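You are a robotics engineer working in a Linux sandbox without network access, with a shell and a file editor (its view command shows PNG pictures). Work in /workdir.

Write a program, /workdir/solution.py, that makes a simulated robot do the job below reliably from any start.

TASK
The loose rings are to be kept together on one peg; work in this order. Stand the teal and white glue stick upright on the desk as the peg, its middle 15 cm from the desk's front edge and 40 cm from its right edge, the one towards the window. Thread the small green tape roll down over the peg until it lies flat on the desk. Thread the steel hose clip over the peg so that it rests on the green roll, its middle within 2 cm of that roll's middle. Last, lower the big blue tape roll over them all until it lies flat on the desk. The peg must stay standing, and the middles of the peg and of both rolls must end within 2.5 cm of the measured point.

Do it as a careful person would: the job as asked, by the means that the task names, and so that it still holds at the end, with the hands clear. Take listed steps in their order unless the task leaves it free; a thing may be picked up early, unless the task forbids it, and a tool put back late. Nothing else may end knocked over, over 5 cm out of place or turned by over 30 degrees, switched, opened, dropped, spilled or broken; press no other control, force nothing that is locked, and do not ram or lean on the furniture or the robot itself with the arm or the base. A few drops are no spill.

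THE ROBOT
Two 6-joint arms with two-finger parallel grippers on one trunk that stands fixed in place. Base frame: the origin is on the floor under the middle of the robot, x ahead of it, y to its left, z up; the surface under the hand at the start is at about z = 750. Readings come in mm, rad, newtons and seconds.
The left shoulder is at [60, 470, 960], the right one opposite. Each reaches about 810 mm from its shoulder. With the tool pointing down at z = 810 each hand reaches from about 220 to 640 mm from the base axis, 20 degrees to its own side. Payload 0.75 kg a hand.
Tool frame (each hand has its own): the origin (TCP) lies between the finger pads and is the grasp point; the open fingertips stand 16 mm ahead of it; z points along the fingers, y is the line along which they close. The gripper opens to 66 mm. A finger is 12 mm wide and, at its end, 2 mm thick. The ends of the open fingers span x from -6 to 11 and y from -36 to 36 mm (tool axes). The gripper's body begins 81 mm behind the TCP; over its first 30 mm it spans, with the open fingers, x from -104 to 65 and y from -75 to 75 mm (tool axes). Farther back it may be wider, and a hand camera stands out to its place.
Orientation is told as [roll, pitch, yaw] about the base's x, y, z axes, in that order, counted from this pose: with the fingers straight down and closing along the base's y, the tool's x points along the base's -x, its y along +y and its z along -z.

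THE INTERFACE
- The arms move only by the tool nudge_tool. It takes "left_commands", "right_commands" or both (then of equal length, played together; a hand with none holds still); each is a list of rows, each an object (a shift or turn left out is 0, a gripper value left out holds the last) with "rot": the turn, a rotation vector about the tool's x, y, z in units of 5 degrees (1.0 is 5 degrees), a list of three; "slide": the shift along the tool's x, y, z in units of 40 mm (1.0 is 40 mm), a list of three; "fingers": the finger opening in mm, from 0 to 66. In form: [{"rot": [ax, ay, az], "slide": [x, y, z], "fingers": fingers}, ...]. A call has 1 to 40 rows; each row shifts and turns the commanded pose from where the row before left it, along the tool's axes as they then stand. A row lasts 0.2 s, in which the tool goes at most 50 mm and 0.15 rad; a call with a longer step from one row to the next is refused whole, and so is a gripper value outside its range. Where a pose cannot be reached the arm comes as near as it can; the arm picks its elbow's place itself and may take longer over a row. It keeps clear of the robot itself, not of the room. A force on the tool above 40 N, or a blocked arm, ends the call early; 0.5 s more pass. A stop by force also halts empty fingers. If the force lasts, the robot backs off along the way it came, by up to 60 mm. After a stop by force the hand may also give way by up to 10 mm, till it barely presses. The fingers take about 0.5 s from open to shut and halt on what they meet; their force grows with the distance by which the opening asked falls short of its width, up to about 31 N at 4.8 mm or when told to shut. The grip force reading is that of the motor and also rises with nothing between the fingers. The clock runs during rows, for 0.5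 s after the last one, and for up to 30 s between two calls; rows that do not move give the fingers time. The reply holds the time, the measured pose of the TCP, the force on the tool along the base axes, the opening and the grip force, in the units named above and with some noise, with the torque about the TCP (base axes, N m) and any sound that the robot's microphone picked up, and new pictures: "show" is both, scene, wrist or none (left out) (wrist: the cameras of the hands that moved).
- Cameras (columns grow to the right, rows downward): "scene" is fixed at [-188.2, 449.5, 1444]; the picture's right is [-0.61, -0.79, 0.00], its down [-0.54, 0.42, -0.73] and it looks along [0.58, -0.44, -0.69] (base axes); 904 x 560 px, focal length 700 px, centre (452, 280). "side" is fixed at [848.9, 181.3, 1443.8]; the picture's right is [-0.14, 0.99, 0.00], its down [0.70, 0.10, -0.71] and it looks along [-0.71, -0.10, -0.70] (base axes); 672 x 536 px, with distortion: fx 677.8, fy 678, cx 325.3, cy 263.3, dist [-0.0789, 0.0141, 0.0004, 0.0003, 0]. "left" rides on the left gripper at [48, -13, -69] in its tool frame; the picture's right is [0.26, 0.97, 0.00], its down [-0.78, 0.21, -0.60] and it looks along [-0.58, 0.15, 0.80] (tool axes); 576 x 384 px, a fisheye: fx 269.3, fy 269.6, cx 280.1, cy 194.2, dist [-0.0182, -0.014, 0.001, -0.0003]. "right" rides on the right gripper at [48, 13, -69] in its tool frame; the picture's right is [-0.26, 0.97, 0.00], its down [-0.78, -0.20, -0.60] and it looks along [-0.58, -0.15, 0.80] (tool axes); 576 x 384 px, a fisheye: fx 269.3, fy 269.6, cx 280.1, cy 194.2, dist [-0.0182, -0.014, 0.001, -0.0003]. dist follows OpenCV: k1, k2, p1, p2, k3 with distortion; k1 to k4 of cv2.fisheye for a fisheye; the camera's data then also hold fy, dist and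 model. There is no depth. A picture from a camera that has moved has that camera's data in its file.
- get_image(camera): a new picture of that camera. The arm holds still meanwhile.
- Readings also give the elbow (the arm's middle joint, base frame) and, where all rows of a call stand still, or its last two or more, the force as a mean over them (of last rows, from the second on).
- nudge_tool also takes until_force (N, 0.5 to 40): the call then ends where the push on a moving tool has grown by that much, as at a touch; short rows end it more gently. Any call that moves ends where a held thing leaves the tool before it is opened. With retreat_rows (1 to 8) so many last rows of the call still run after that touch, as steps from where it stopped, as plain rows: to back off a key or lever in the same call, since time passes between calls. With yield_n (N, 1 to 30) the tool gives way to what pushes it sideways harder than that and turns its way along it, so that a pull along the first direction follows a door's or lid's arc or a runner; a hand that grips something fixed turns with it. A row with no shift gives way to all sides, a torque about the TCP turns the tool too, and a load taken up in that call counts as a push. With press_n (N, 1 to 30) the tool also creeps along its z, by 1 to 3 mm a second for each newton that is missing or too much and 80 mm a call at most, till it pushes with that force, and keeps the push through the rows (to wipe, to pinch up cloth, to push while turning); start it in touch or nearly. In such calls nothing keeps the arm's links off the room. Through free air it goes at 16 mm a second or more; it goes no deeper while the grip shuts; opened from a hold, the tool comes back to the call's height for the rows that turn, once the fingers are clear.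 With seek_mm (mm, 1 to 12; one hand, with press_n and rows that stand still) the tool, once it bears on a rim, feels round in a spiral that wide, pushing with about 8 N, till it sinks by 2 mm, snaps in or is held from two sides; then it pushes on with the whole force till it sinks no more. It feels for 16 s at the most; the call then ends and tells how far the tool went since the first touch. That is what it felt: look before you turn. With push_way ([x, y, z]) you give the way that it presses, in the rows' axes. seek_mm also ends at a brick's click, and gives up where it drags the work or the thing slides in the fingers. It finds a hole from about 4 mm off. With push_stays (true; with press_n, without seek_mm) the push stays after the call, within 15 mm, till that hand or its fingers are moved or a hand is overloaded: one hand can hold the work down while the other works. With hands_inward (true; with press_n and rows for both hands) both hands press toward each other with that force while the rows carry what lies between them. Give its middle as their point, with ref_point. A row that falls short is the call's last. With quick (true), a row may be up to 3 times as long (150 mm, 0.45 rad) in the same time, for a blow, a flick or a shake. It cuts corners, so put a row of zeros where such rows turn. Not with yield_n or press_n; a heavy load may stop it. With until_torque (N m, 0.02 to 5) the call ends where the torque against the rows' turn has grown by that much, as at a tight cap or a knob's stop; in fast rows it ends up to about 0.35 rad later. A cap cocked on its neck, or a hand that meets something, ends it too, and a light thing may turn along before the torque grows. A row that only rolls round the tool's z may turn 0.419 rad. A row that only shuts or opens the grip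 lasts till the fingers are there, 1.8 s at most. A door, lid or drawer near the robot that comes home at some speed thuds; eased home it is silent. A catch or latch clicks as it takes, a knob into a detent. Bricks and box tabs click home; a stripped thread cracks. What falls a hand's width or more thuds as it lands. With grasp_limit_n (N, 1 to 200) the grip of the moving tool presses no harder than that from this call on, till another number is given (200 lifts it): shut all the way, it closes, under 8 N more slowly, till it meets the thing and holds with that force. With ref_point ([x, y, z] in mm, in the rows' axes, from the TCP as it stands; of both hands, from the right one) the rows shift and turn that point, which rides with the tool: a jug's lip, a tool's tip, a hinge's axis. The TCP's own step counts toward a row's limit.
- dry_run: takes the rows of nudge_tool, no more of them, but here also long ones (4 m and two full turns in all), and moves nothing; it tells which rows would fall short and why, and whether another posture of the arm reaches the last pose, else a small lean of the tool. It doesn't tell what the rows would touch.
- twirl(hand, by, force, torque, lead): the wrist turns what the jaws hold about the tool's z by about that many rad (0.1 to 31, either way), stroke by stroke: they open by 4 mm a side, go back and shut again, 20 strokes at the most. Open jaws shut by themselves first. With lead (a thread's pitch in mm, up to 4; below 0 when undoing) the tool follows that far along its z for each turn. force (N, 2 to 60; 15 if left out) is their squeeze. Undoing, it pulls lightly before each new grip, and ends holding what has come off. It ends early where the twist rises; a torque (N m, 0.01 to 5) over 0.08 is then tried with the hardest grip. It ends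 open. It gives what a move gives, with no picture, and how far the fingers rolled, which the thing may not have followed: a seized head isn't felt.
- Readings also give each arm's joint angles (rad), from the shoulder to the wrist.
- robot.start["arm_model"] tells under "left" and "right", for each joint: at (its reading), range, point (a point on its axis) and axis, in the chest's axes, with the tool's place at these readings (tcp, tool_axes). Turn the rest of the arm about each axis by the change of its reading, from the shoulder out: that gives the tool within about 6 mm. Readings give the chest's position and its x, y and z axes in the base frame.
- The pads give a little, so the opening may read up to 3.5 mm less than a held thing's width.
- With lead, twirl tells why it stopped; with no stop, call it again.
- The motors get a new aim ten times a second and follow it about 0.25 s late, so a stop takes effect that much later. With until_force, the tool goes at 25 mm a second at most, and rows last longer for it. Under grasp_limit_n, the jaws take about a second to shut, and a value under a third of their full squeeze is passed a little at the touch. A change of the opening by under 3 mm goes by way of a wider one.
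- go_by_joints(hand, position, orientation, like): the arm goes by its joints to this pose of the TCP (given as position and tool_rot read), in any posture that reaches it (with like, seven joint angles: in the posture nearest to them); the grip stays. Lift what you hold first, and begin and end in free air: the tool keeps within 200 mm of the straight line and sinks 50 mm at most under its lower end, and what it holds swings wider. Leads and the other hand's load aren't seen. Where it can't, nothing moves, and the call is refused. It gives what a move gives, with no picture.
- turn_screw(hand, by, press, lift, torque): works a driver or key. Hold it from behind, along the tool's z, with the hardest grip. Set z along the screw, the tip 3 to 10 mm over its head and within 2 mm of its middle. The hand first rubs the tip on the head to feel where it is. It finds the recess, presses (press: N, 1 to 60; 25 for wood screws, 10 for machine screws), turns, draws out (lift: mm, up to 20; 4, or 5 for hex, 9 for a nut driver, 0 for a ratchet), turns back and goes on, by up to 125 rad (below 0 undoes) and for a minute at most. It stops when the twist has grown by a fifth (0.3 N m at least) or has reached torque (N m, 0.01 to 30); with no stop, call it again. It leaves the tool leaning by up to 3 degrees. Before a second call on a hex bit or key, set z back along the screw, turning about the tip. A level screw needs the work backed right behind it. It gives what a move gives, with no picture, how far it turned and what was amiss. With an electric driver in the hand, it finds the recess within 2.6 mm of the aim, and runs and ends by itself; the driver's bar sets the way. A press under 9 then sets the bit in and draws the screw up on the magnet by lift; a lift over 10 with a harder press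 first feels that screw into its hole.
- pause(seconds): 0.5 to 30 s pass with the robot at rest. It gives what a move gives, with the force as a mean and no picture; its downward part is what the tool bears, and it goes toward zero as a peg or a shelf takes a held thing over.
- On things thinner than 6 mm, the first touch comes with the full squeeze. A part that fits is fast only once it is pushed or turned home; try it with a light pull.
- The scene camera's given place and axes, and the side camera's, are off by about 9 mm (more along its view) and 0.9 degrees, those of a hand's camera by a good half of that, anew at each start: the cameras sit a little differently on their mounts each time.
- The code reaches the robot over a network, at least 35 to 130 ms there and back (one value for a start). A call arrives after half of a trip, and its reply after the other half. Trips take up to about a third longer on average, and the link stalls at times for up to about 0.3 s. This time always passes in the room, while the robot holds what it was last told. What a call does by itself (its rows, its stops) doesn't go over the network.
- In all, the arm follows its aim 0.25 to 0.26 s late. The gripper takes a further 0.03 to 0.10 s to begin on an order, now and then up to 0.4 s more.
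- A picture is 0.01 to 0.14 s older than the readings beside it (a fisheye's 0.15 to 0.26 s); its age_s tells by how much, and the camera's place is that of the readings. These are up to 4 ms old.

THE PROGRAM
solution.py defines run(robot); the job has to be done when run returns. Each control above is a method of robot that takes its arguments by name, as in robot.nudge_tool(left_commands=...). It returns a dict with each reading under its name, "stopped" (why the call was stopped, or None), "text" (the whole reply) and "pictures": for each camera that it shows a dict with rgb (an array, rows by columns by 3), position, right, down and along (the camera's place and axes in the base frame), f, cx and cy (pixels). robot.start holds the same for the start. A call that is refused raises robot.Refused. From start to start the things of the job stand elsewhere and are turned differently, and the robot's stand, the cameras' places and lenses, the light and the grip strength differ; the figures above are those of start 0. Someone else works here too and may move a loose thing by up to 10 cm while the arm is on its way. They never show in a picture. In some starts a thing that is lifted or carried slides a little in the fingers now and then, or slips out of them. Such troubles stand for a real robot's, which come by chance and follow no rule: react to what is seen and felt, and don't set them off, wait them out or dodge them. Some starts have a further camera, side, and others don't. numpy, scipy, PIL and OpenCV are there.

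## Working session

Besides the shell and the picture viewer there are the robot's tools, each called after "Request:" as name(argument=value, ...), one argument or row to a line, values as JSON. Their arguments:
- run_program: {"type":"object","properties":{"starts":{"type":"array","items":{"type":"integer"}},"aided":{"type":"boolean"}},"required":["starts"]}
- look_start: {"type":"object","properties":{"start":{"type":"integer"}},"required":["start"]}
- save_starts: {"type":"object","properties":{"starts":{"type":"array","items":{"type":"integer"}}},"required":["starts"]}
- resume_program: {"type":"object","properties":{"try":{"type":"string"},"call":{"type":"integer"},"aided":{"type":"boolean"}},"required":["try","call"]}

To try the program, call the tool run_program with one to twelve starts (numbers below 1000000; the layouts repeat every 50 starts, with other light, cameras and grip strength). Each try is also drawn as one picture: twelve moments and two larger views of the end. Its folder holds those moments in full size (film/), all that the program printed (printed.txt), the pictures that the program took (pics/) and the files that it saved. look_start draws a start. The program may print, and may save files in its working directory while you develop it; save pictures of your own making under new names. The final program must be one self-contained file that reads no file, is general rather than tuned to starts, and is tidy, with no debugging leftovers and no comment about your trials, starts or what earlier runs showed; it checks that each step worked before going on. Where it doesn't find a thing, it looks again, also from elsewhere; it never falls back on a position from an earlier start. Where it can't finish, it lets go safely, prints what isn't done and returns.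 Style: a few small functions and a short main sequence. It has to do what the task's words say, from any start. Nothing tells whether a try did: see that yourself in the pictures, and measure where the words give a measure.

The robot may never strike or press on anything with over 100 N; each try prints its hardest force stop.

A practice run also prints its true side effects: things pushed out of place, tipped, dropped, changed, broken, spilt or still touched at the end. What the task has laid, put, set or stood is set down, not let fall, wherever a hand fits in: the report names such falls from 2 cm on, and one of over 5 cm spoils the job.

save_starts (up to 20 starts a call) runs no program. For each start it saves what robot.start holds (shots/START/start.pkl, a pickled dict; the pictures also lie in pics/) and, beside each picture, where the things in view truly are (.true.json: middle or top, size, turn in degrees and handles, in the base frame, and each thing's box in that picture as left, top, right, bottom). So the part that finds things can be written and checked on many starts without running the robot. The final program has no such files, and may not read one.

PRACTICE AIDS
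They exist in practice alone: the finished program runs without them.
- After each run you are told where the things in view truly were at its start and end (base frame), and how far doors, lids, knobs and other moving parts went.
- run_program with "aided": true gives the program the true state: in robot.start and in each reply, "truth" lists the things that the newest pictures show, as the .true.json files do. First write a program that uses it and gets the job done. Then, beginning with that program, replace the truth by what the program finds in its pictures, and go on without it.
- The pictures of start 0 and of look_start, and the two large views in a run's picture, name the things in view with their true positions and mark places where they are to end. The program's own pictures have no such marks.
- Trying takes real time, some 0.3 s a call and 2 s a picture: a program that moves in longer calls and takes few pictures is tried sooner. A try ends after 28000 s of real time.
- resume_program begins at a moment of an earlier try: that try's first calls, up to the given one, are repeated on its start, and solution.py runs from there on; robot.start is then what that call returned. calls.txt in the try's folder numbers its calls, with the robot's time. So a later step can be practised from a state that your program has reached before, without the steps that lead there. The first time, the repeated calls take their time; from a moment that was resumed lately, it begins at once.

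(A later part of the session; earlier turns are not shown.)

```bash
cd /workdir && ls -la && cat build.sh && wc -l p*.py && cat p1_vision.py
```

```text
total 332260
drwxr-xr-x  9 agent agent      4096 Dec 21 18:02 .
drwxr-xr-x 22 root  root       4096 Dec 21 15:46 ..
drwxr-xr-x  2 agent agent      4096 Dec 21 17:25 __pycache__
-rwxr-xr-x  1 agent agent       238 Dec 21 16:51 build.sh
-rw-r--r--  1 agent agent     42278 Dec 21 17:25 core.py
-rw-r--r--  1 agent agent      2221 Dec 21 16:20 dims.py
-rw-r--r--  1 agent agent     39378 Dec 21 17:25 final.py
-rw-r--r--  1 agent agent      6983 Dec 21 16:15 fing.pkl
-rw-r--r--  1 agent agent      3270 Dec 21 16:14 fing.py
-rw-r--r--  1 agent agent      7017 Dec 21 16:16 fing2.pkl
-rw-r--r--  1 agent agent      2503 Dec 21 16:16 fing2.py
-rw-r--r--  1 agent agent 293726577 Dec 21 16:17 fits.pkl
-rw-r--r--  1 agent agent      1122 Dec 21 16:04 geo.py
-rw-r--r--  1 agent agent      1356 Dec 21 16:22 joff.py
-rw-r--r--  1 agent agent      3697 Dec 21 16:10 lib.py
-rw-r--r--  1 agent agent       699 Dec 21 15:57 mont.py
drwxr-xr-x  2 agent agent      4096 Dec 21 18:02 old
-rw-r--r--  1 agent agent       487 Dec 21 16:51 ov.py
-rw-r--r--  1 agent agent       488 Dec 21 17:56 ovs.py
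-rw-r--r--  1 agent agent     16160 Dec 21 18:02 p1_vision.py
-rw-r--r--  1 agent agent      8142 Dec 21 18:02 p2_arm.py
-rw-r--r--  1 agent agent      7323 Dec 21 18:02 p3_world.py
-rw-r--r--  1 agent agent     12268 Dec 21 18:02 p4_job.py
drwxr-xr-x  2 agent agent      4096 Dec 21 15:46 pics
-rw-r--r--  1 agent agent  46156988 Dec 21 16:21 poses.pkl
-rw-r--r--  1 agent agent      1146 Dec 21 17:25 res.py
drwxr-xr-x 35 agent agent      4096 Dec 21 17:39 runs
-rwxr-xr-x  1 agent agent       195 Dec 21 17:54 seg.sh
-rw-r--r--  1 agent agent      1829 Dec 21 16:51 shim.py
drwxr-xr-x 42 agent agent      4096 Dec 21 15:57 shots
-rw-r--r--  1 agent agent      3219 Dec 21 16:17 solids.py
-rw-r--r--  1 agent agent     44107 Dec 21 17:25 solution.py
-rw-r--r--  1 agent agent      2900 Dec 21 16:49 spy.py
drwxr-xr-x  3 agent agent      4096 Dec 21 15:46 start0
-rw-r--r--  1 agent agent       623 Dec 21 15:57 summ.py
-rw-r--r--  1 agent agent       935 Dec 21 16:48 t_cal.py
-rw-r--r--  1 agent agent       659 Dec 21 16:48 t_cal2.py
-rw-r--r--  1 agent agent       913 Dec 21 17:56 t_follow.py
-rw-r--r--  1 agent agent      1857 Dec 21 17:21 t_lag.py
-rw-r--r--  1 agent agent       941 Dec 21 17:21 t_lag2.py
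-rw-r--r--  1 agent agent       991 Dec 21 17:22 t_lag3.py
-rw-r--r--  1 agent agent       743 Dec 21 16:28 t_mask.py
-rw-r--r--  1 agent agent      1138 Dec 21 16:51 t_plan.py
-rw-r--r--  1 agent agent      1660 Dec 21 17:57 t_posts.py
-rw-r--r--  1 agent agent       697 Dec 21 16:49 t_world.py
drwxr-xr-x  2 agent agent      4096 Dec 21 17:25 tmp
-rw-r--r--  1 agent agent       619 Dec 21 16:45 x_exp.py
#!/bin/sh
cd /workdir
cat p1_vision.py p2_arm.py p3_world.py p4_job.py > final.py
cat final.py spy.py > core.py
if [ "$1" = dev ]; then cat core.py shim.py > solution.py; else cp final.py solution.py; fi
python3 -m py_compile solution.py
  352 p1_vision.py
  163 p2_arm.py
  142 p3_world.py
  286 p4_job.py
  943 total
"""Stand the glue stick at the measured point and thread the three rings over it.

Things are found by fitting their outlines to the pictures of the hand cameras. Every sighting
also refines the arms' joint offsets, so that hands and things share one true frame.
Lengths are in mm and angles in rad; yaws and tilts of the tool are in degrees.
"""
from collections import namedtuple
from contextlib import suppress
from itertools import cycle

import cv2
import numpy as np
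from scipy.spatial.transform import Rotation

DESK_Z = 750.0
GOAL_FROM_CORNER = np.array([150.0, 400.0, 0.0])
FREE_DEPTH = 262.0          # the desk's free strip; equipment stands behind it
EQUIPMENT_HEIGHT = 80.0
MOST_STEPS = 24
UP = np.array([0.0, 0.0, 1.0])

# Colour mixes that are higher inside an outline than outside it (ANY: a change of any kind).
GREEN, BLUE, RED, CARD = np.array([[-.55, 1, -.45], [.45, -1, .55], [1, 0, 0], [1, -.3, -.5]])
DESK, DARK, ANY = np.array([[-.8, 0, 1], [0, 0, -1], [0, 0, 0]])

# One finger in the tool's axes, y counted from its pad: the tip's outline and the whole wedge.
FINGER_TIP = np.array([[14.4, 12.4, -10], [9.3, .4, 16], [-.6, 0, 14.8], [-9.5, 2.4, -10]])
FINGER_WEDGE = np.array([[-1, 0, 16], [9.5, 0, 16], [9.5, 2, 16], [-1, 2, 16],
                         [-16, 0, -45], [27, 0, -45], [27, 22, -45], [-16, 22, -45],
                         [-19, 0, -81], [25, 0, -81], [25, 25, -81], [-19, 25, -81]], float)


class Trouble(Exception):
    """A step did not go as planned and may be tried again."""


class Hopeless(Exception):
    """The job cannot be finished."""


# ---------------------------------------------------------------- geometry

def unit(v):
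    return v / (np.linalg.norm(v, axis=-1, keepdims=True) + 1e-12)


def turn(vector):
    return Rotation.from_rotvec(vector).as_matrix()


def rotvec(matrix):
    return Rotation.from_matrix(matrix).as_rotvec()


def apart(a, b):
    """Distance along the desk."""
    return np.linalg.norm((a - b)[..., :2], axis=-1)


def lattice(*ranges):
    return np.stack(np.meshgrid(*ranges), -1).reshape(-1, len(ranges)).astype(float)


def pose(place, axes=np.eye(3)):
    matrix = np.eye(4)
    matrix[:3, :3], matrix[:3, 3] = axes, place
    return matrix


def carried(frame, points):
    """Points given in a frame, in the axes that the frame is given in."""
    return points @ frame[:3, :3].T + frame[:3, 3]


def within(frame, points):
    """The reverse of carried."""
    return (points - frame[:3, 3]) @ frame[:3, :3]


def shifted(frame, change):
    """A frame moved by change[:3] and turned about its own origin by change[3:], if given."""
    axes = turn(change[3:]) @ frame[:3, :3] if len(change) > 3 else frame[:3, :3]
    return pose(frame[:3, 3] + change[:3], axes)


def difference(to, start):
    """The change that shifted needs to make one frame of the other."""
    return np.r_[to[:3, 3] - start[:3, 3], rotvec(to[:3, :3] @ start[:3, :3].T)]


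def twists(points, axes, place):
    """How a frame at a place shifts and turns for each rad about each of some axes."""
    return np.vstack([np.cross(axes, place - points).T, axes.T])


# ---------------------------------------------------------------- things

# How a thing is held: the finger openings on it, before and after, the height of the pinch over the
# thing's foot and its distance from the axis, and the leans of the tool, best first.
Hold = namedtuple("Hold", "width before after height radius leans")


class Shape:
    """Something with an outline to fit, each part of which has to be borne out by a picture.

    Thin ones show as a bright line instead of an edge; the tolerance is in pixels.
    """
    patches, parts, thin, tolerance = (), [slice(None)], False, 2.5
    frame, known, placed = None, False, False

    @property
    def foot(self):
        return self.frame[:3, 3]

    @property
    def upright(self):
        return self.frame[2, 2] > 0.9


class Desk(Shape):
    """The desk's top. Its frame lies in the front right corner, with x to the back."""
    name, parts, tolerance = "desk", [slice(90), slice(90, None)], 10

    def outline(self, eye):
        front, right = np.linspace([10], [900], 90), np.linspace([10], [250], 30)
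        points = np.vstack([front * [0, 1, 0], right * [1, 0, 0]])
        ahead = np.vstack([(front + .1) * [0, 1, 0], (right - .1) * [1, 0, 0]])
        return points, ahead, np.tile(DESK, (len(points), 1))


class Fingers(Shape):
    """The two fingertips at an opening, in the tool's frame."""

    def __init__(self, opening):
        self.tip = FINGER_TIP + [0, opening / 2, 0]

    def outline(self, eye):
        lines = [(np.linspace(a, b, count + 4)[2:-2] * [1, side, 1], side * unit(a - b) * [1, side, 1])
                 for a, b, count in zip(self.tip, self.tip[1:], (24, 10, 24)) for side in (1, -1)]
        points = np.vstack([line for line, _ in lines])
        return points, np.vstack([line + way / 10 for line, way in lines]), np.tile(DARK, (len(points), 1))


class Thing(Shape):
    """A round thing. Its frame lies in the middle of its foot, with z along its axis.

    contours: (kind, radius, heights, number of points, colour mix);
    patches: (radius, height, colour mix, least value of that mix per unit of brightness).
    """

    yaws = range(0, 360, 10)

    def __init__(self, name, radius, hole, height, hold, contours, patches=()):
        self.name, self.radius, self.hole, self.height = name, radius, hole, height
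        self.hold, self.contours, self.patches = hold, contours, patches

    def outline(self, eye):
        """Contour points in the thing's frame, points just ahead of them, and their mixes."""
        eye = eye[..., None, :]
        bearing = np.arctan2(eye[..., 1], eye[..., 0])
        lines, mixes = [], []
        for kind, radius, heights, count, mix in self.contours:
            t = (np.arange(count) + .5) / count + np.reshape([0, 1e-3], (2,) + (1,) * bearing.ndim)
            graze = np.arccos(radius / np.maximum(np.hypot(eye[..., 0], eye[..., 1]), radius))
            near, far = graze * (1 - 2 * t), -graze - 2 * (np.pi - graze) * t
            above = eye[..., 2] > heights[0]
            angle = {"top": np.where(above, far, -near), "bottom": np.where(above, near, -far),
                     "band": near, "circle": -2 * np.pi * t,
                     "sides": np.where(t < .5, -graze, graze)}[kind] + bearing
            z = heights[0] + (heights[-1] - heights[0]) * (1 - abs(1 - 2 * t)) + 0 * angle
            lines.append(np.stack([radius * np.cos(angle), radius * np.sin(angle), z], -1))
            mixes.append(np.tile(mix, (count, 1)))
        return *np.concatenate(lines, -2), np.vstack(mixes)

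    def hides(self, points, eye):
        """Which points this thing hides from the eye."""
        sight = unit(eye - points)
        nearest = ((carried(self.frame, UP * self.height / 2) - points) * sight).sum(1)
        steps = np.maximum(nearest[:, None] + np.arange(-60, 61, 2.5), 3)
        local = within(self.frame, points[:, None] + sight[:, None] * steps[..., None])
        radius = np.hypot(local[..., 0], local[..., 1])
        return ((radius > self.hole - 1) & (radius < self.radius + 1)
                & (abs(local[..., 2] - self.height / 2) < self.height / 2 + 1)).any(1)

    def clearance(self, points):
        local = within(self.frame, points)
        return np.maximum(np.hypot(local[..., 0], local[..., 1]) - self.radius,
                          abs(local[..., 2] - self.height / 2) - self.height / 2).min(-1)


class Clip(Thing):
    """The hose clip. Its frame's x points at the screw housing, which the fingers must miss."""
    thin, yaws = True, [yaw + side for yaw in range(-30, 31, 10) for side in (0, 180)]

    def __init__(self):
        super().__init__("hose clip", 21.2, 20, 11, Hold(42, 62, 56, 10, 0, (15, 5, 25, -5)),
                         [("circle", 20.6, [10], 48, RED)])

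    def clearance(self, points):
        return np.minimum(super().clearance(points), super().clearance(points - 8 * self.frame[:3, 0]))

    def find_housing(self, view, others):
        angles = np.radians(np.arange(0, 360, 5))
        points = self.foot + np.c_[25 * np.cos(angles), 25 * np.sin(angles), 0 * angles + 10]
        pixels = view.project(points)
        red = view.sample(pixels)[:, 0] * view.shows(pixels)
        for other in others:
            red[other.hides(points, view.eye)] = 0
        smooth = sum(np.roll(red, k) for k in range(-4, 5)) / 9
        axes = turn(UP * angles[smooth.argmax()])
        if smooth.max() > np.median(red) + 40 and axes[:, 0] @ self.frame[:3, 0] < .96:
            self.frame = pose(self.foot, axes)


def tape_roll(name, radius, core, hole, height, hold, mix, tint):
    contours = [("bottom", radius, [0], 24, mix), ("top", radius, [height], 24, mix),
                ("sides", radius, [2, height - 2], 6, mix), ("circle", core, [height], 36, CARD),
                ("band", hole, [height], 12, -RED)]
    return Thing(name, radius, hole, height, hold, contours, [((radius + core) / 2, height, mix, tint)])


def green_roll():
    return tape_roll("green tape roll", 30.5, 20.6, 16.7, 18.75, Hold(61, 66, 66, 13, 0, (20, 10, 30, 0)), GREEN, .2)


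def blue_roll():
    return tape_roll("blue tape roll", 56, 41.5, 37.5, 24.9, Hold(18.5, 40, 25, 21, 46.8, (25, 20, 30, 15)), BLUE, .03)


def glue_stick():
    contours = [("bottom", 12.6, [0], 8, ANY), ("sides", 12.45, [3, 56], 28, ANY),
                ("sides", 12.1, [60, 90], 16, ANY), ("band", 12.1, [57.8], 12, -RED),
                ("top", 11.65, [94.5], 10, ANY)]
    patches = [(5, 25, [1, 0, -1], -.4), (5, 78, [-1, 1, 0], .15), (5, 78, [0, 1, -1], -.26)]
    return Thing("glue stick", 12.5, 0, 97, Hold(24.2, 66, 55, 72, 0, (15, 25, 5, 35)), contours, patches)


# ---------------------------------------------------------------- pictures

class View:
    """A picture of a hand's fisheye camera, with the camera's frame."""

    def __init__(self, picture, frame):
        self.rgb, self.frame = picture["rgb"].astype(np.float32), frame
        self.focus = np.array([picture["f"], picture["fy"]])
        self.centre = np.array([picture["cx"], picture["cy"]]) - .5
        self.lens = np.r_[picture["dist"][::-1], 1]
        self.clear = np.zeros(self.rgb.shape[:2], np.float32)
        cv2.circle(self.clear, tuple(int(c) for c in self.centre), int(self.focus[0]), 1, -1)
        self.clear[[0, 1, 2, -3, -2, -1]] = 0

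    @property
    def eye(self):
        return self.frame[:3, 3]

    def project(self, points):
        local = within(self.frame, points)
        angle = np.arctan2(np.linalg.norm(local[..., :2], axis=-1, keepdims=True), local[..., 2:])
        angle = np.minimum(angle, 1.5)
        return unit(local[..., :2]) * angle * np.polyval(self.lens, angle ** 2) * self.focus + self.centre

    def sample(self, pixels, image=None):
        image = self.rgb if image is None else image
        flat = np.resize(pixels.astype(np.float32), (pixels.size // 2048 + 1, 1024, 2))
        values = cv2.remap(image, flat, None, cv2.INTER_LINEAR, borderMode=cv2.BORDER_REPLICATE)
        return values.reshape(-1, *image.shape[2:])[:pixels.size // 2].reshape(pixels.shape[:-1] + image.shape[2:])

    def shows(self, pixels):
        return self.sample(pixels, self.clear) > .99

    def blank(self, corners):
        """Leave out of account what a convex body covers."""
        edges = np.linspace(corners[:, None], corners[None], 8).reshape(-1, 3)
        cv2.fillConvexPoly(self.clear, cv2.convexHull(self.project(edges).astype(np.int32)), 0)

    def across(self, points, ahead):
        """The pixels of a contour and its outward normals there."""
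        pixels = self.project(points)
        return pixels, unit((self.project(ahead) - pixels)[..., ::-1] * [1, -1])

    def contrast(self, pixels, normals, mixes, thin, gap=1.0):
        """How strongly the picture shows an edge, or a thin bright line, at these pixels."""
        if thin:
            change = self.sample(pixels) - (self.sample(pixels - 2.5 * normals)
                                            + self.sample(pixels + 2.5 * normals)) / 2
        else:
            change = self.sample(pixels - gap * normals) - self.sample(pixels + gap * normals)
        return np.where(mixes.any(-1), (change * mixes).sum(-1), np.linalg.norm(change, axis=-1) * .7)

    def edges(self, pixels, normals, mixes, thin, reach):
        """The offset and the weight of the best edge within reach of each pixel."""
        offsets = np.arange(-reach - .5, reach + .6, .5)
        along = pixels[:, None] + normals[:, None] * offsets[:, None]
        strength = self.contrast(along, normals[:, None], mixes[:, None], thin)
        best = (strength * np.exp(-.5 * (offsets / (reach + 1)) ** 2))[:, 1:-1].argmax(1) + 1
        before, peak, after = (strength[np.arange(len(best)), best + k] for k in (-1, 0, 1))
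        fine = np.clip((before - after) / np.minimum(before - 2 * peak + after, -1e-6), -1, 1) / 4
        return offsets[best] + fine, np.minimum(peak / 20, 1) * (peak > 5) * (peak > np.maximum(before, after) - 1)


def fit_outline(view, thing, frame, spread, others=()):
    """Fit a thing's frame to the picture, near a guess that is known to within a covariance.

    Gives the frame, its covariance, the share of the contour that is in view, and the share of
    that which lies on an edge.
    """
    root, amounts = np.linalg.cholesky(spread), np.zeros(6)
    for reach in np.geomspace(2.5 * thing.tolerance, 2, 5).round():
        now = shifted(frame, root @ amounts)
        local, ahead, mixes = thing.outline(within(now, view.eye))
        pixels, normals = view.across(carried(now, local), carried(now, ahead))
        visible = view.shows(pixels)
        for other in others:
            visible &= ~other.hides(carried(now, local), view.eye)
        offsets, weights = view.edges(pixels, normals, mixes, thing.thin, reach)
        moved = [view.project(carried(shifted(frame, root @ (amounts + e)), local)) for e in np.eye(6) * 1e-3]
        slopes = ((moved - pixels) * normals).sum(-1).T * 1e3
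        step = np.zeros(6)
        for scale in np.geomspace(reach, max(reach / 4, .7), 6):
            trust = visible * weights / (1 + ((slopes @ step - offsets) / scale) ** 2) ** 2
            information = slopes.T @ (slopes * trust[:, None]) + np.eye(6)
            step = np.linalg.solve(information, slopes.T @ (trust * offsets) - amounts)
        amounts += step
    matched = visible & (weights > 0) & (abs(slopes @ step - offsets) < 1)
    share = min((matched[part].sum() + 1) / (visible[part].sum() + 1) for part in thing.parts)
    return shifted(frame, root @ amounts), root @ np.linalg.inv(information) @ root.T, visible.mean(), share


def with_colours(view, thing, feet, axes):
    """Those of these places where the picture shows the thing's colours."""
    circle = np.exp(2j * np.pi * np.arange(8) / 8)
    for radius, height, mix, least in thing.patches:
        spots = np.c_[radius * circle.real, radius * circle.imag, [height] * 8] @ axes.T
        pixels = view.project(feet[:, None] + spots)
        colours, shown = view.sample(pixels), view.shows(pixels)
        agreeing = ((colours @ mix > least * colours.mean(-1)) & shown).sum(1)
        feet = feet[agreeing >= np.maximum(.6 * shown.sum(1), 2)]
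    return feet


def best_place(view, thing, feet, axes):
    """The frame at one of these places whose outline the picture bears out best, and its score."""
    feet = with_colours(view, thing, feet, axes)
    scores = [np.zeros(1)]
    for part in np.array_split(feet, len(feet) // 2000 + 1):
        local, ahead, mixes = thing.outline((view.eye - part) @ axes)
        pixels, normals = view.across(*(part[:, None] + p[..., ::2, :] @ axes.T for p in (local, ahead)))
        shown = view.shows(pixels)
        strength = np.tanh(view.contrast(pixels, normals, mixes[::2], thing.thin, thing.tolerance) / 25)
        scores.append((strength * shown).sum(1) / (shown.sum(1) + 10))
    scores = np.concatenate(scores)
    return (pose(feet[scores.argmax() - 1], axes) if scores.argmax() else None), scores.max()
```

```bash
cd /workdir && cat p2_arm.py
```

```text
# ---------------------------------------------------------------- arms

JOINTS = [0, 1, 3, 4, 5, 6]
SLACK = np.array([4.5, 37, 13, 4, 5, 4]) * 1e-3    # a joint's aim moves this far before it turns back
NEGLIGIBLE = np.array([1, 2, 2, 3, 3, 6]) * 1e-3
TRAVEL_Z = DESK_Z + 150


def tool_frame(place, yaw, lean=0):
    """The tool pointing down, leaning its fingertips ahead in the direction of its yaw."""
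    return pose(place, Rotation.from_euler("ZY", [yaw, 180 - lean], degrees=True).as_matrix())


def stand_off(tool):
    """The frame at the height of travel from which the camera has a good view of where the tool is to be."""
    rise, ahead = max(TRAVEL_Z - tool[2, 3], 0), tool[:3, 2] * [1, 1, 0]
    return shifted(tool, rise * (UP - ahead * (tool[2, 0] < 0)))


def gripper_points(opening):
    """Points on the fingers and on the underside of the gripper and its cameras, in the tool's axes."""
    finger = np.vstack([np.linspace(FINGER_WEDGE[:4], FINGER_WEDGE[4:8], 9),
                        np.linspace(FINGER_WEDGE[4:8], FINGER_WEDGE[8:], 4)]).reshape(-1, 3) + [0, opening / 2, 0]
    return np.vstack([finger, finger * [1, -1, 1], lattice(range(-24, 25, 12), range(-75, 76, 15), [-81]),
                      lattice([38, 50, 62], range(-24, 25, 12), [-58]), lattice(range(-104, -30, 15), [-20, 0, 20], [-100])])


class Hand:
    """An arm with its gripper and camera. Its joints truly stand at angles + offsets."""

    def __init__(self, robot, side):
        self.robot, self.side = robot, side
        model, chest = robot.start["arm_model"][side], np.array(robot.start["chest position"])
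        self.zero, self.axes, self.points = (np.array(model[key])[JOINTS] for key in ("at", "axis", "point"))
        self.points += chest
        self.tool = pose(chest + model["tcp"], turn(rotvec(np.transpose(model["tool_axes"]))))
        camera = robot.start["pictures"][side]
        axes = np.transpose([camera[key] for key in ("right", "down", "along")])
        self.mount = np.linalg.solve(self.tool, pose(camera["position"], turn(rotvec(axes))))
        self.offsets, self.calibrated = np.zeros(6), False
        self.load = self.grip = None
        self.read(robot.start)
        self.aim, self.way = self.angles, np.zeros(6)

    @property
    def frame(self):
        return self.chain(self.angles + self.offsets)[0]

    def chain(self, angles):
        """The tool's frame at these joint angles, with the points and axes of the joints."""
        link, points, axes = np.eye(4), [], []
        spins = turn(unit(self.axes) * (angles - self.zero)[:, None])
        for point, axis, spin in zip(self.points, self.axes, spins):
            points.append(carried(link, point))
            axes.append(link[:3, :3] @ axis)
            link = link @ pose(point - spin @ point, spin)
        return link @ self.tool, np.array(points), np.array(axes)

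    def solve(self, target, angles):
        """The joint angles for a frame, from angles near them."""
        for _ in range(12):
            frame, points, axes = self.chain(angles)
            step = np.linalg.solve(twists(points, axes, frame[:3, 3]), difference(target, frame))
            angles = angles + step / max(1, abs(step).max() / .3)
            if abs(step).max() < 1e-4:
                return angles
        raise Trouble(f"the {self.side} arm cannot reach a pose")

    def strain(self, frame):
        """How awkward a frame is for the arm, there and on the way to it; infinite if out of reach."""
        strains = []
        for shift in (0, UP * max(TRAVEL_Z - frame[2, 3], 0), stand_off(frame)[:3, 3] - frame[:3, 3]):
            arm = carried(frame, within(self.tool, self.points[4])) + shift - self.points[1]
            reach, out = np.linalg.norm(arm), unit(arm * [1, 1, 0])
            if not 230 < reach < 582:
                return np.inf
            droop = np.arccos(reach / 606) - np.arcsin(arm[2] / reach)
            bend = -frame[:3, 2] @ (UP * np.cos(droop) + out * np.sin(droop))
            yaw = np.arccos(np.clip(frame[:3, 1] @ np.cross(UP, out), -1, 1))
            if bend < .3 or yaw > 2.2:
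                return np.inf
            strains.append(np.exp((reach - 580) / 20) + np.exp((.3 - bend) / .12) + .25 * yaw ** 2)
        return max(strains)

    def read(self, reply):
        self.angles = np.array(reply[f"{self.side}_joint angles"])[JOINTS]
        self.opening = reply[f"{self.side}_grip_width"]
        return reply

    def play(self, rows):
        reply = self.read(self.robot.nudge_tool(**{f"{self.side}_commands": rows}))
        if reply["stopped"]:
            self.aim, self.way = self.angles, np.zeros(6)
        if self.load and self.opening < self.load.hold.width - 7:
            thing, self.load.frame, self.load = self.load, None, None
            raise Trouble(f"the {thing.name} slipped out of the fingers")
        if reply["stopped"]:
            raise Trouble(f"the {self.side} arm was stopped: {reply['stopped']}")

    def glide(self, target, pace=20):
        """One straight move at pace mm a row, taking up the slack of each joint that turns back."""
        start, angles, aims, way = self.frame, self.angles, [self.aim], self.way
        change = difference(target, start)
        count = int(max(np.linalg.norm(change[:3]) / pace, np.linalg.norm(change[3:]) / .08)) + 2
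        for k in range(1, count + 1):
            step = self.solve(shifted(start, change * k / count), angles + self.offsets) - self.offsets - angles
            reversal = np.where(abs(step) * count > NEGLIGIBLE, np.sign(step) - way, 0)
            aims.append(aims[-1] + step + reversal * SLACK / 2)
            angles, way = angles + step, way + reversal
        frames = [self.chain(aim)[0] for aim in aims]
        steps = [np.linalg.solve(a, b) for a, b in zip(frames, frames[1:])]
        rows = [{"slide": list(step[:3, 3] / 40), "rot": list(np.degrees(rotvec(step[:3, :3])) / 5)} for step in steps]
        self.aim, self.way = aims[-1], way
        for first in range(0, count, 40):
            self.play(rows[first:first + 40])
        return difference(self.frame, target)[:3]

    def move(self, target, tolerance=1.2):
        """Go slowly to a frame and correct until the readings agree; give up where something is in the way."""
        push = 0
        for _ in range(4):
            error = self.glide(target, 8)
            push += max(error[2] - 1, 0)
            if push > 14:
                raise Trouble(f"something is in the {self.side} hand's way")
            if np.hypot(*error[:2]) < tolerance and abs(error[2]) < 2.5:
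                break

    def rise(self):
        for _ in range(3):
            if self.frame[2, 3] < TRAVEL_Z - 6:
                self.glide(shifted(self.frame, UP * (TRAVEL_Z - self.frame[2, 3])), 10)

    def travel(self, target):
        """Go over all things to a frame, or to the place above it."""
        self.rise()
        self.glide(shifted(target, UP * max(TRAVEL_Z - target[2, 3], 0)))

    def fingers(self, opening):
        self.play([{"fingers": opening}])

    def view(self):
        """A new picture, without what the fingers cover. Calibrates the camera's mount on them once."""
        rows = {f"{self.side}_commands": [{"slide": [0, 0, 0]}]}
        view = View(self.read(self.robot.nudge_tool(**rows, show="wrist"))["pictures"][self.side], self.mount)
        if not self.calibrated:
            self.calibrate(view)
        for side in (1, -1):
            wedge = (FINGER_WEDGE + [0, self.opening / 2, 0]) * [1, side, 1]
            view.blank(wedge[:8])
            view.blank(wedge[4:])
        view.frame = self.frame @ self.mount
        return view

    def calibrate(self, view):
        fingers, across = Fingers(self.opening), np.arange(-16, 16.1, 1.25)
        guess, _ = best_place(view, fingers, lattice(across, across, across[::2]) @ self.mount[:3, :3].T, np.eye(3))
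        frame, _, _, matched = fit_outline(view, fingers, guess, np.diag([5, 5, 5, .008, .008, .008]) ** 2)
        if matched > .85:
            self.calibrated, self.mount = True, np.linalg.solve(frame, self.mount)
            view.frame = self.mount
```

```bash
cd /workdir && cat p3_world.py
```

```text
# ---------------------------------------------------------------- what is known

OFFSET_SPREAD = [.02, .02, .02, .05, .05, .05]
SIGHT_NOISE = [.5, .5, .5, .008, .008, .008]
SIGHT_RANGE = 340

# Where the hands look for things: the distances from the desk's front and right edge, and the yaw.
POSTS = [(110, 300, 80), (110, 380, 0), (70, 580, -20), (110, 740, -40), (70, 780, -20), (110, 580, -40),
         (190, 820, 60), (110, 660, 0), (70, 540, 60), (150, 900, 40), (30, 420, 0), (150, 260, 40),
         (70, 220, 20), (110, 180, -20), (30, 140, 80)]


def lying(heading):
    """The axes of a thing that lies on its side and points that way."""
    return tool_frame(0, heading, 90)[:3, :3]


class World:
    """The desk, the things and the arms' joint offsets, with one covariance for them all."""

    def __init__(self, robot):
        self.hands = self.left, self.right = Hand(robot, "left"), Hand(robot, "right")
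        self.things = self.peg, self.green, self.clip, self.blue = glue_stick(), green_roll(), Clip(), blue_roll()
        self.desk, self.posts = Desk(), cycle(POSTS)
        owners = [*self.hands, self.desk, *self.things]
        self.slots = {owner: slice(6 * k, 6 * k + 6) for k, owner in enumerate(owners)}
        self.covariance = np.zeros((6 * len(owners),) * 2)
        self.looked_at = {hand: hand.angles for hand in self.hands}
        for hand in self.hands:
            self.loosen(hand, OFFSET_SPREAD)

    @property
    def goal(self):
        return carried(self.desk.frame, GOAL_FROM_CORNER)

    def others(self, thing):
        return [other for other in self.things if other is not thing and other.frame is not None]

    def loosen(self, owner, spread):
        self.covariance[self.slots[owner], self.slots[owner]] += np.diag(np.square(spread))

    def put(self, thing, frame, doubt):
        """Forget where a thing was; it is now at a frame, give or take a doubt along the desk."""
        thing.frame = frame
        self.covariance[self.slots[thing]] = self.covariance[:, self.slots[thing]] = 0
        self.loosen(thing, [doubt, doubt, .3, .003, .003, .02 if thing.upright else .1])

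    def sight(self, hand, view, thing, least_visible=.15):
        """Fit a thing where it is believed to be, and learn from that.

        True if it is there, False if it plainly is not, None if the picture does not tell.
        """
        _, points, axes = hand.chain(hand.angles + hand.offsets)
        slopes = np.zeros((6, len(self.covariance)))
        slopes[:, self.slots[thing]], slopes[:, self.slots[hand]] = np.eye(6), -twists(points, axes, thing.foot)
        ray = np.r_[thing.foot - view.eye, 0, 0, 0] * .008
        spread = slopes @ self.covariance @ slopes.T + np.diag(SIGHT_NOISE) ** 2 + np.outer(ray, ray)
        frame, left, visible, matched = fit_outline(view, thing, thing.frame, spread, self.others(thing))
        if visible < least_visible or matched < (.6 if visible > .35 else .75):
            return False if visible > .5 and matched < .3 else None
        gain = self.covariance @ slopes.T @ np.linalg.inv(spread)
        change = gain @ difference(frame, thing.frame)
        self.covariance -= gain @ (spread - left) @ gain.T
        for owner, slot in self.slots.items():
            if owner in self.hands:
                owner.offsets = owner.offsets + change[slot]
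            elif owner.frame is not None:
                owner.frame = shifted(owner.frame, change[slot])
        view.frame = hand.frame @ hand.mount
        if thing is self.clip and visible > .8 and thing.foot[2] < DESK_Z + 5:
            thing.find_housing(view, self.others(thing))
        return True

    def follow(self, hand, view):
        """See how the held thing now sits in the fingers, in which it may have slid."""
        thing, axes = hand.load, hand.frame[:3, :3]
        thing.frame = hand.frame @ hand.grip
        slides = lattice(range(-14, 15), [0], range(-14, 15)) @ axes.T
        slid, _ = best_place(view, thing, thing.foot + slides, thing.frame[:3, :3])
        root, least = np.kron(np.eye(2), axes) * [3, 1, 3, .02, .04, .02], .45
        for guess in [thing.frame] + [slid] * (slid is not None):
            frame, _, visible, matched = fit_outline(view, thing, guess, root @ root.T, self.others(thing))
            if visible > .2 and matched > least:
                thing.frame, hand.grip, least = frame, np.linalg.solve(hand.frame, frame), matched + .1

    def places(self, view, thing):
        """Where a thing might stand in a picture: on the desk, beside the others or nested with them."""
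        reach = np.arange(-SIGHT_RANGE, SIGHT_RANGE, 8 if thing is self.desk else 2)
        feet = lattice(reach, reach, [DESK_Z]) + view.eye * [1, 1, 0]
        feet = feet[np.linalg.norm(feet - view.eye, axis=1) < SIGHT_RANGE]
        if thing is self.desk:
            return feet
        depth, along, _ = within(self.desk.frame, feet).T
        feet = feet[(depth > 0) & (depth < FREE_DEPTH + 20) & (along > 0)
                    & (unit(feet - view.eye) @ view.frame[:3, 2] > .5)
                    & (apart(feet, view.eye) > 35 * (thing is self.peg))]
        for other in self.others(thing):
            feet = feet[(apart(feet, other.foot) > other.radius + thing.radius - 8)
                        | (apart(feet, other.foot) < 11) & other.placed]
            if (thing, other) == (self.clip, self.green):
                feet[apart(feet, other.foot) < 11, 2] += other.height
        return feet

    def search(self, hand, view, thing):
        """Look for a thing anywhere in the picture; a peg that was lost may also lie on its side."""
        feet = self.places(view, thing)
        guesses = [best_place(view, thing, feet, np.eye(3))]
        if thing is self.peg and thing.known:
            guesses += [best_place(view, thing, feet + UP * thing.radius, lying(way)) for way in range(0, 360, 6)]
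        frame, score = max(guesses, key=lambda guess: guess[1])
        if score < .3:
            return False
        before = thing.frame, self.covariance.copy()
        self.put(thing, frame, 25)
        if self.sight(hand, view, thing, .3):
            thing.known = True
            return True
        thing.frame, self.covariance = before
        return False

    def look(self, hand, *wanted):
        """Take a picture and give the things seen in it. Wanted ones and those that have gone are searched for."""
        view, seen, wanted = hand.view(), [], list(wanted)
        if not hand.calibrated:
            return seen
        self.loosen(hand, .001 + .006 * abs(hand.angles - self.looked_at[hand]))
        self.looked_at[hand] = hand.angles
        if hand.load:
            self.follow(hand, view)
        if self.desk.frame is not None and self.sight(hand, view, self.desk):
            seen.append(self.desk)
        for thing in self.others(hand.load):
            self.loosen(thing, [.2, .2, 0, 0, 0, 0])
            there = self.sight(hand, view, thing) if np.linalg.norm(thing.foot - view.eye) < SIGHT_RANGE else None
            if there:
                seen.append(thing)
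            elif there is False:
                thing.frame = None
                wanted += [thing] * (thing not in wanted)
        return seen + [thing for thing in wanted if thing not in seen and self.search(hand, view, thing)]
```

```bash
cd /workdir && cat p4_job.py
```

```text
# ---------------------------------------------------------------- looking around

PARKED = {"left": tool_frame([300, 380, 980], -20), "right": tool_frame([300, -380, 980], 20)}
CORNER_POSTS = [(350, -330, -70), (340, -400, -50), (400, -300, -80), (400, -430, -90)]


def park(hand):
    if apart(hand.frame[:3, 3], PARKED[hand.side][:3, 3]) > 40:
        hand.travel(PARKED[hand.side])


def visit(world, hand, frame, opening=66):
    """Send an empty hand to a frame, with the other one out of its way."""
    park(world.left if hand is world.right else world.right)
    hand.travel(frame)
    if abs(hand.opening - opening) > 2:
        hand.fingers(opening)


def find_desk(world):
    """Find the desk's corner, and confirm it from another post."""
    for x, y, yaw in CORNER_POSTS * 2:
        visit(world, world.right, tool_frame([x, y, TRAVEL_Z + 20], yaw))
        if world.desk.frame is not None and world.desk in world.look(world.right):
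            return
        world.desk.frame = None
        world.look(world.right, world.desk)
    raise Hopeless("the desk's corner was not found")


def find_things(world):
    """Look from one post after the other till no thing is missing."""
    for _ in range(2 * len(POSTS)):
        missing = [thing for thing in (world.blue, world.green, world.peg, world.clip) if thing.frame is None]
        if not missing:
            return
        depth, along, yaw = next(world.posts)
        hand = world.right if along < 480 else world.left
        visit(world, hand, tool_frame(carried(world.desk.frame, np.array([depth, along, TRAVEL_Z - DESK_Z])), yaw))
        world.look(hand, *missing)
    raise Hopeless(f"the {missing[0].name} was not found")


def confirm(world, hand, tool, thing):
    """Look at a thing that the hand has left at the tool's frame, from other sides too if need be."""
    for yaw in np.radians([0, 30, -30, 60, -60]):
        turned = shifted(tool, np.r_[0, 0, 0, UP * yaw])
        if yaw == 0 or hand.strain(turned) < np.inf:
            hand.travel(stand_off(turned))
            if thing in world.look(hand, thing):
                return
    thing.frame = None
    raise Trouble(f"the {thing.name} is not where it was put")


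# ---------------------------------------------------------------- planning

PINCH = np.array([4.0, 0.0, 10.0])      # the middle of the pads' contact, in the tool's axes
LEANS_ON_LYING = (45, -45, 55, -55, 35, -35, 90, -90)

# A way to move a thing: by which hand, and the tool's frames for taking it and for setting it down.
Way = namedtuple("Way", "hand take give")


def grips(thing):
    """The tool's frames on a thing, in the thing's frame, each with a cost."""
    hold = thing.hold
    for rank, lean in enumerate(hold.leans if thing.upright else LEANS_ON_LYING):
        for side in {hold.radius, -hold.radius}:
            yield rank * .15, tool_frame([0, side, hold.height], 0, lean) @ pose(-PINCH)


def best_turn(world, hand, thing, frame, grip, opening, yaws=Thing.yaws):
    """Turn a grip round a thing at a frame; gives the least cost, by room and reach, and the tool's frame."""
    tools = np.array([frame @ pose(0, turn(UP * np.radians(yaw))) @ grip for yaw in yaws])
    points = np.array([carried(tool, gripper_points(opening)) for tool in tools])
    depth, _, height = within(world.desk.frame, points).T
    room = np.array([np.maximum(FREE_DEPTH - depth, height - EQUIPMENT_HEIGHT).min(0)]
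                    + [other.clearance(points) for other in world.others(thing)])
    costs = np.where((room > 0) & (points[..., 2].min(1) > DESK_Z), 3 * np.exp(-abs(room) / 7), np.inf).sum(0)
    costs += [hand.strain(tool) for tool in tools]
    return costs.min(), tools[costs.argmin()]


def plan(world, hands, thing, target):
    """The best way for one of these hands to bring a thing to a frame; None if there is none."""
    best, least = None, np.inf
    for hand in hands:
        for cost, grip in grips(thing):
            to_take, take = best_turn(world, hand, thing, thing.frame, grip, thing.hold.before, thing.yaws)
            to_give, give = best_turn(world, hand, thing, target, grip, thing.hold.width)
            cost += to_take + to_give + .1 * hand.strain(shifted(take, difference(give, take) / 2))
            if cost < least:
                best, least = Way(hand, take, give), cost
    return best


def free_spots(world, thing, hands):
    """Empty places on the desk for a thing, the roomiest and easiest to reach for these hands first."""
    places = lattice(np.arange(thing.radius + 20, FREE_DEPTH - thing.radius - 20, 15), range(100, 900, 15), [0])
    spots = carried(world.desk.frame, places)
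    room = apart(spots, world.goal) - (world.green if thing in (world.peg, world.blue) else world.blue).radius
    for other in world.others(thing):
        room = np.minimum(room, other.clearance(spots[:, None]))
    room -= thing.radius
    reach = np.max([apart(spots, hand.points[1]) for hand in hands], 0)
    order = np.argsort(3 * np.exp(-room / 15) + np.exp((reach - 620) / 30) + 4 * np.exp(-places[:, 0] / 30))
    return spots[order[room[order] > 10]][:80:8]


def stopovers(world, thing):
    """Frames in which to leave a thing for the time being; a lying peg may have to be turned round first."""
    spots = free_spots(world, thing, world.hands)
    yield from (pose(spot) for spot in spots)
    if not thing.upright:
        for spot in spots:
            for heading in (180, 220, 140, 260, 100):
                target = pose(spot + UP * thing.radius, lying(heading))
                target[:3, 3] -= target[:3, 2] * thing.height / 2
                axis = carried(target, np.linspace(0, thing.height)[:, None] * UP)
                if all(other.clearance(axis) > thing.radius + 10 for other in world.others(thing)):
                    yield target


# ---------------------------------------------------------------- handling

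def pick(world, hand, thing, tool):
    """Come down on a thing with open fingers, looking at each step, grip it and lift it."""
    planned, grip = thing.frame, np.linalg.solve(thing.frame, tool)
    visit(world, hand, stand_off(tool), thing.hold.before)
    for height in (120, 70, 40, 22, 0, None):
        if thing not in world.look(hand, thing):
            thing.frame = None
            raise Trouble(f"the {thing.name} is not where it was")
        moved = difference(thing.frame, planned)
        if np.linalg.norm(moved[:3]) > 12 or np.linalg.norm(moved[3:]) > .35:
            raise Trouble(f"the {thing.name} lies otherwise than planned")
        if height == 120:
            hand.travel(thing.frame @ grip)
        elif height is not None:
            hand.move(shifted(thing.frame @ grip, UP * height), 1.2 + height / 40)
    grip = np.linalg.solve(hand.frame, thing.frame)
    grip[1, 3] = np.sign(grip[1, 3]) * thing.hold.radius
    hand.fingers(0)
    if not -5 < hand.opening - thing.hold.width < 3:
        hand.fingers(thing.hold.before)
        raise Trouble(f"the fingers missed the {thing.name}")
    hand.load, hand.grip, thing.placed = thing, grip, False
    world.look(hand)
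    hand.rise()


def level(hand, tool, target):
    """A frame near the tool's that has the held thing's foot and axis where a target's are."""
    axes = turn(np.cross((tool @ hand.grip)[:3, 2], target[:3, 2])) @ tool[:3, :3]
    return pose(target[:3, 3] - axes @ hand.grip[:3, 3], axes)


def lower(world, hand, tool, target):
    """Lower the held thing, looking at each step, till it bears on its target."""
    thing = hand.load
    for height in DESK_Z + np.array([106, 88, 60, 38, 24, 10]):
        if target()[2, 3] + 4 < height < (hand.frame @ hand.grip)[2, 3]:
            world.look(hand)
            hand.move(level(hand, tool, shifted(target(), UP * (height - target()[2, 3]))))
    world.look(hand)
    for _ in range(3):
        if hand.glide(level(hand, tool, shifted(target(), -2.5 * UP)), 4)[2] < 3.5:
            break
    world.look(hand)
    if thing.foot[2] > target()[2, 3] + 3.5 or thing.frame[:3, 2] @ target()[:3, 2] < np.cos(.12):
        raise Trouble(f"the {thing.name} does not come to rest")


def place(world, hand, tool, target):
    """Carry the held thing to a target, set it down, let go and see that it stays."""
    thing = hand.load
    hand.travel(tool)
    lower(world, hand, tool, target)
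    resting = level(hand, hand.frame, target()) @ hand.grip
    resting[:2, 3] = thing.foot[:2]
    world.put(thing, resting, 2)
    hand.load = None
    hand.fingers(thing.hold.after)
    world.look(hand)
    confirm(world, hand, tool, thing)


def set_aside(world, hand):
    """Put the held thing down on a free spot."""
    thing, grip = hand.load, np.linalg.inv(hand.grip)
    hand.rise()
    for spot in free_spots(world, thing, [hand]):
        cost, tool = best_turn(world, hand, thing, pose(spot), grip, thing.hold.width)
        if cost < np.inf:
            return place(world, hand, tool, lambda: pose(spot))
    raise Hopeless(f"there is no room for the {thing.name}")


# ---------------------------------------------------------------- the job

def seat_of(world, thing):
    """The frame where a thing belongs."""
    if thing is world.peg:
        return pose(world.goal)
    if thing is world.blue:
        return pose(world.green.foot)
    return pose(world.peg.foot + UP * world.green.height * (thing is world.clip))


def things_left(world):
    """The things that are still to be seated, in the task's order."""
    for index, thing in enumerate(world.things):
        if not thing.placed or thing.frame is None or not thing.upright \
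                or np.linalg.norm(thing.foot - seat_of(world, thing)[:3, 3]) > 12:
            return world.things[index:]
    return ()


def advance(world, thing, *later):
    """Bring a thing to its seat, or else clear the way or bring it within the right hand's reach."""
    def seat():
        if things_left(world)[0] is not thing:
            raise Trouble(f"the {things_left(world)[0].name} has left its place")
        return seat_of(world, thing)

    in_way = [ring for ring in later if apart(ring.foot, world.goal) < ring.radius + max(thing.radius, 25) + 10]
    way = None if in_way else plan(world, [world.right], thing, seat())
    if way:
        pick(world, way.hand, thing, way.take)
        place(world, way.hand, way.give, seat)
        thing.placed = True
        return
    thing = in_way[-1] if in_way else thing
    for target in stopovers(world, thing):
        way = plan(world, world.hands, thing, target)
        if way:
            pick(world, way.hand, thing, way.take)
            return place(world, way.hand, way.give, lambda: target)
    raise Hopeless(f"no hand can move the {thing.name}")


def work(world, refused):
    """Take step after step from the state that things are in, till all are seated."""
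    for _ in range(MOST_STEPS):
        try:
            for hand in world.hands:
                if hand.load:
                    set_aside(world, hand)
            find_things(world)
            if not things_left(world):
                return
            advance(world, *things_left(world))
        except (Trouble, refused) as trouble:
            print(f"Trying again: {trouble}.")
    raise Hopeless("too many steps went wrong")


def withdraw(world, refused):
    """Put down what is still held and take the hands away."""
    for hand in world.hands:
        with suppress(Trouble, Hopeless, refused):
            if hand.load:
                set_aside(world, hand)
        with suppress(Trouble, refused):
            if hand.load:
                hand.move(shifted(hand.frame, UP * (DESK_Z - (hand.frame @ hand.grip)[2, 3])))
        with suppress(Trouble, refused):
            if hand.load:
                opening, hand.load = hand.load.hold.after, None
                hand.fingers(opening)
            park(hand)


def run(robot):
    world = World(robot)
    try:
        find_desk(world)
        work(world, robot.Refused)
    except (Hopeless, Trouble, robot.Refused) as trouble:
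        print(f"Giving up: {trouble}.")
    withdraw(world, robot.Refused)
    left = [thing.name for thing in things_left(world)]
    print(f"Not in place: {', '.join(left)}." if left else "The peg stands with all three rings on it.")
```

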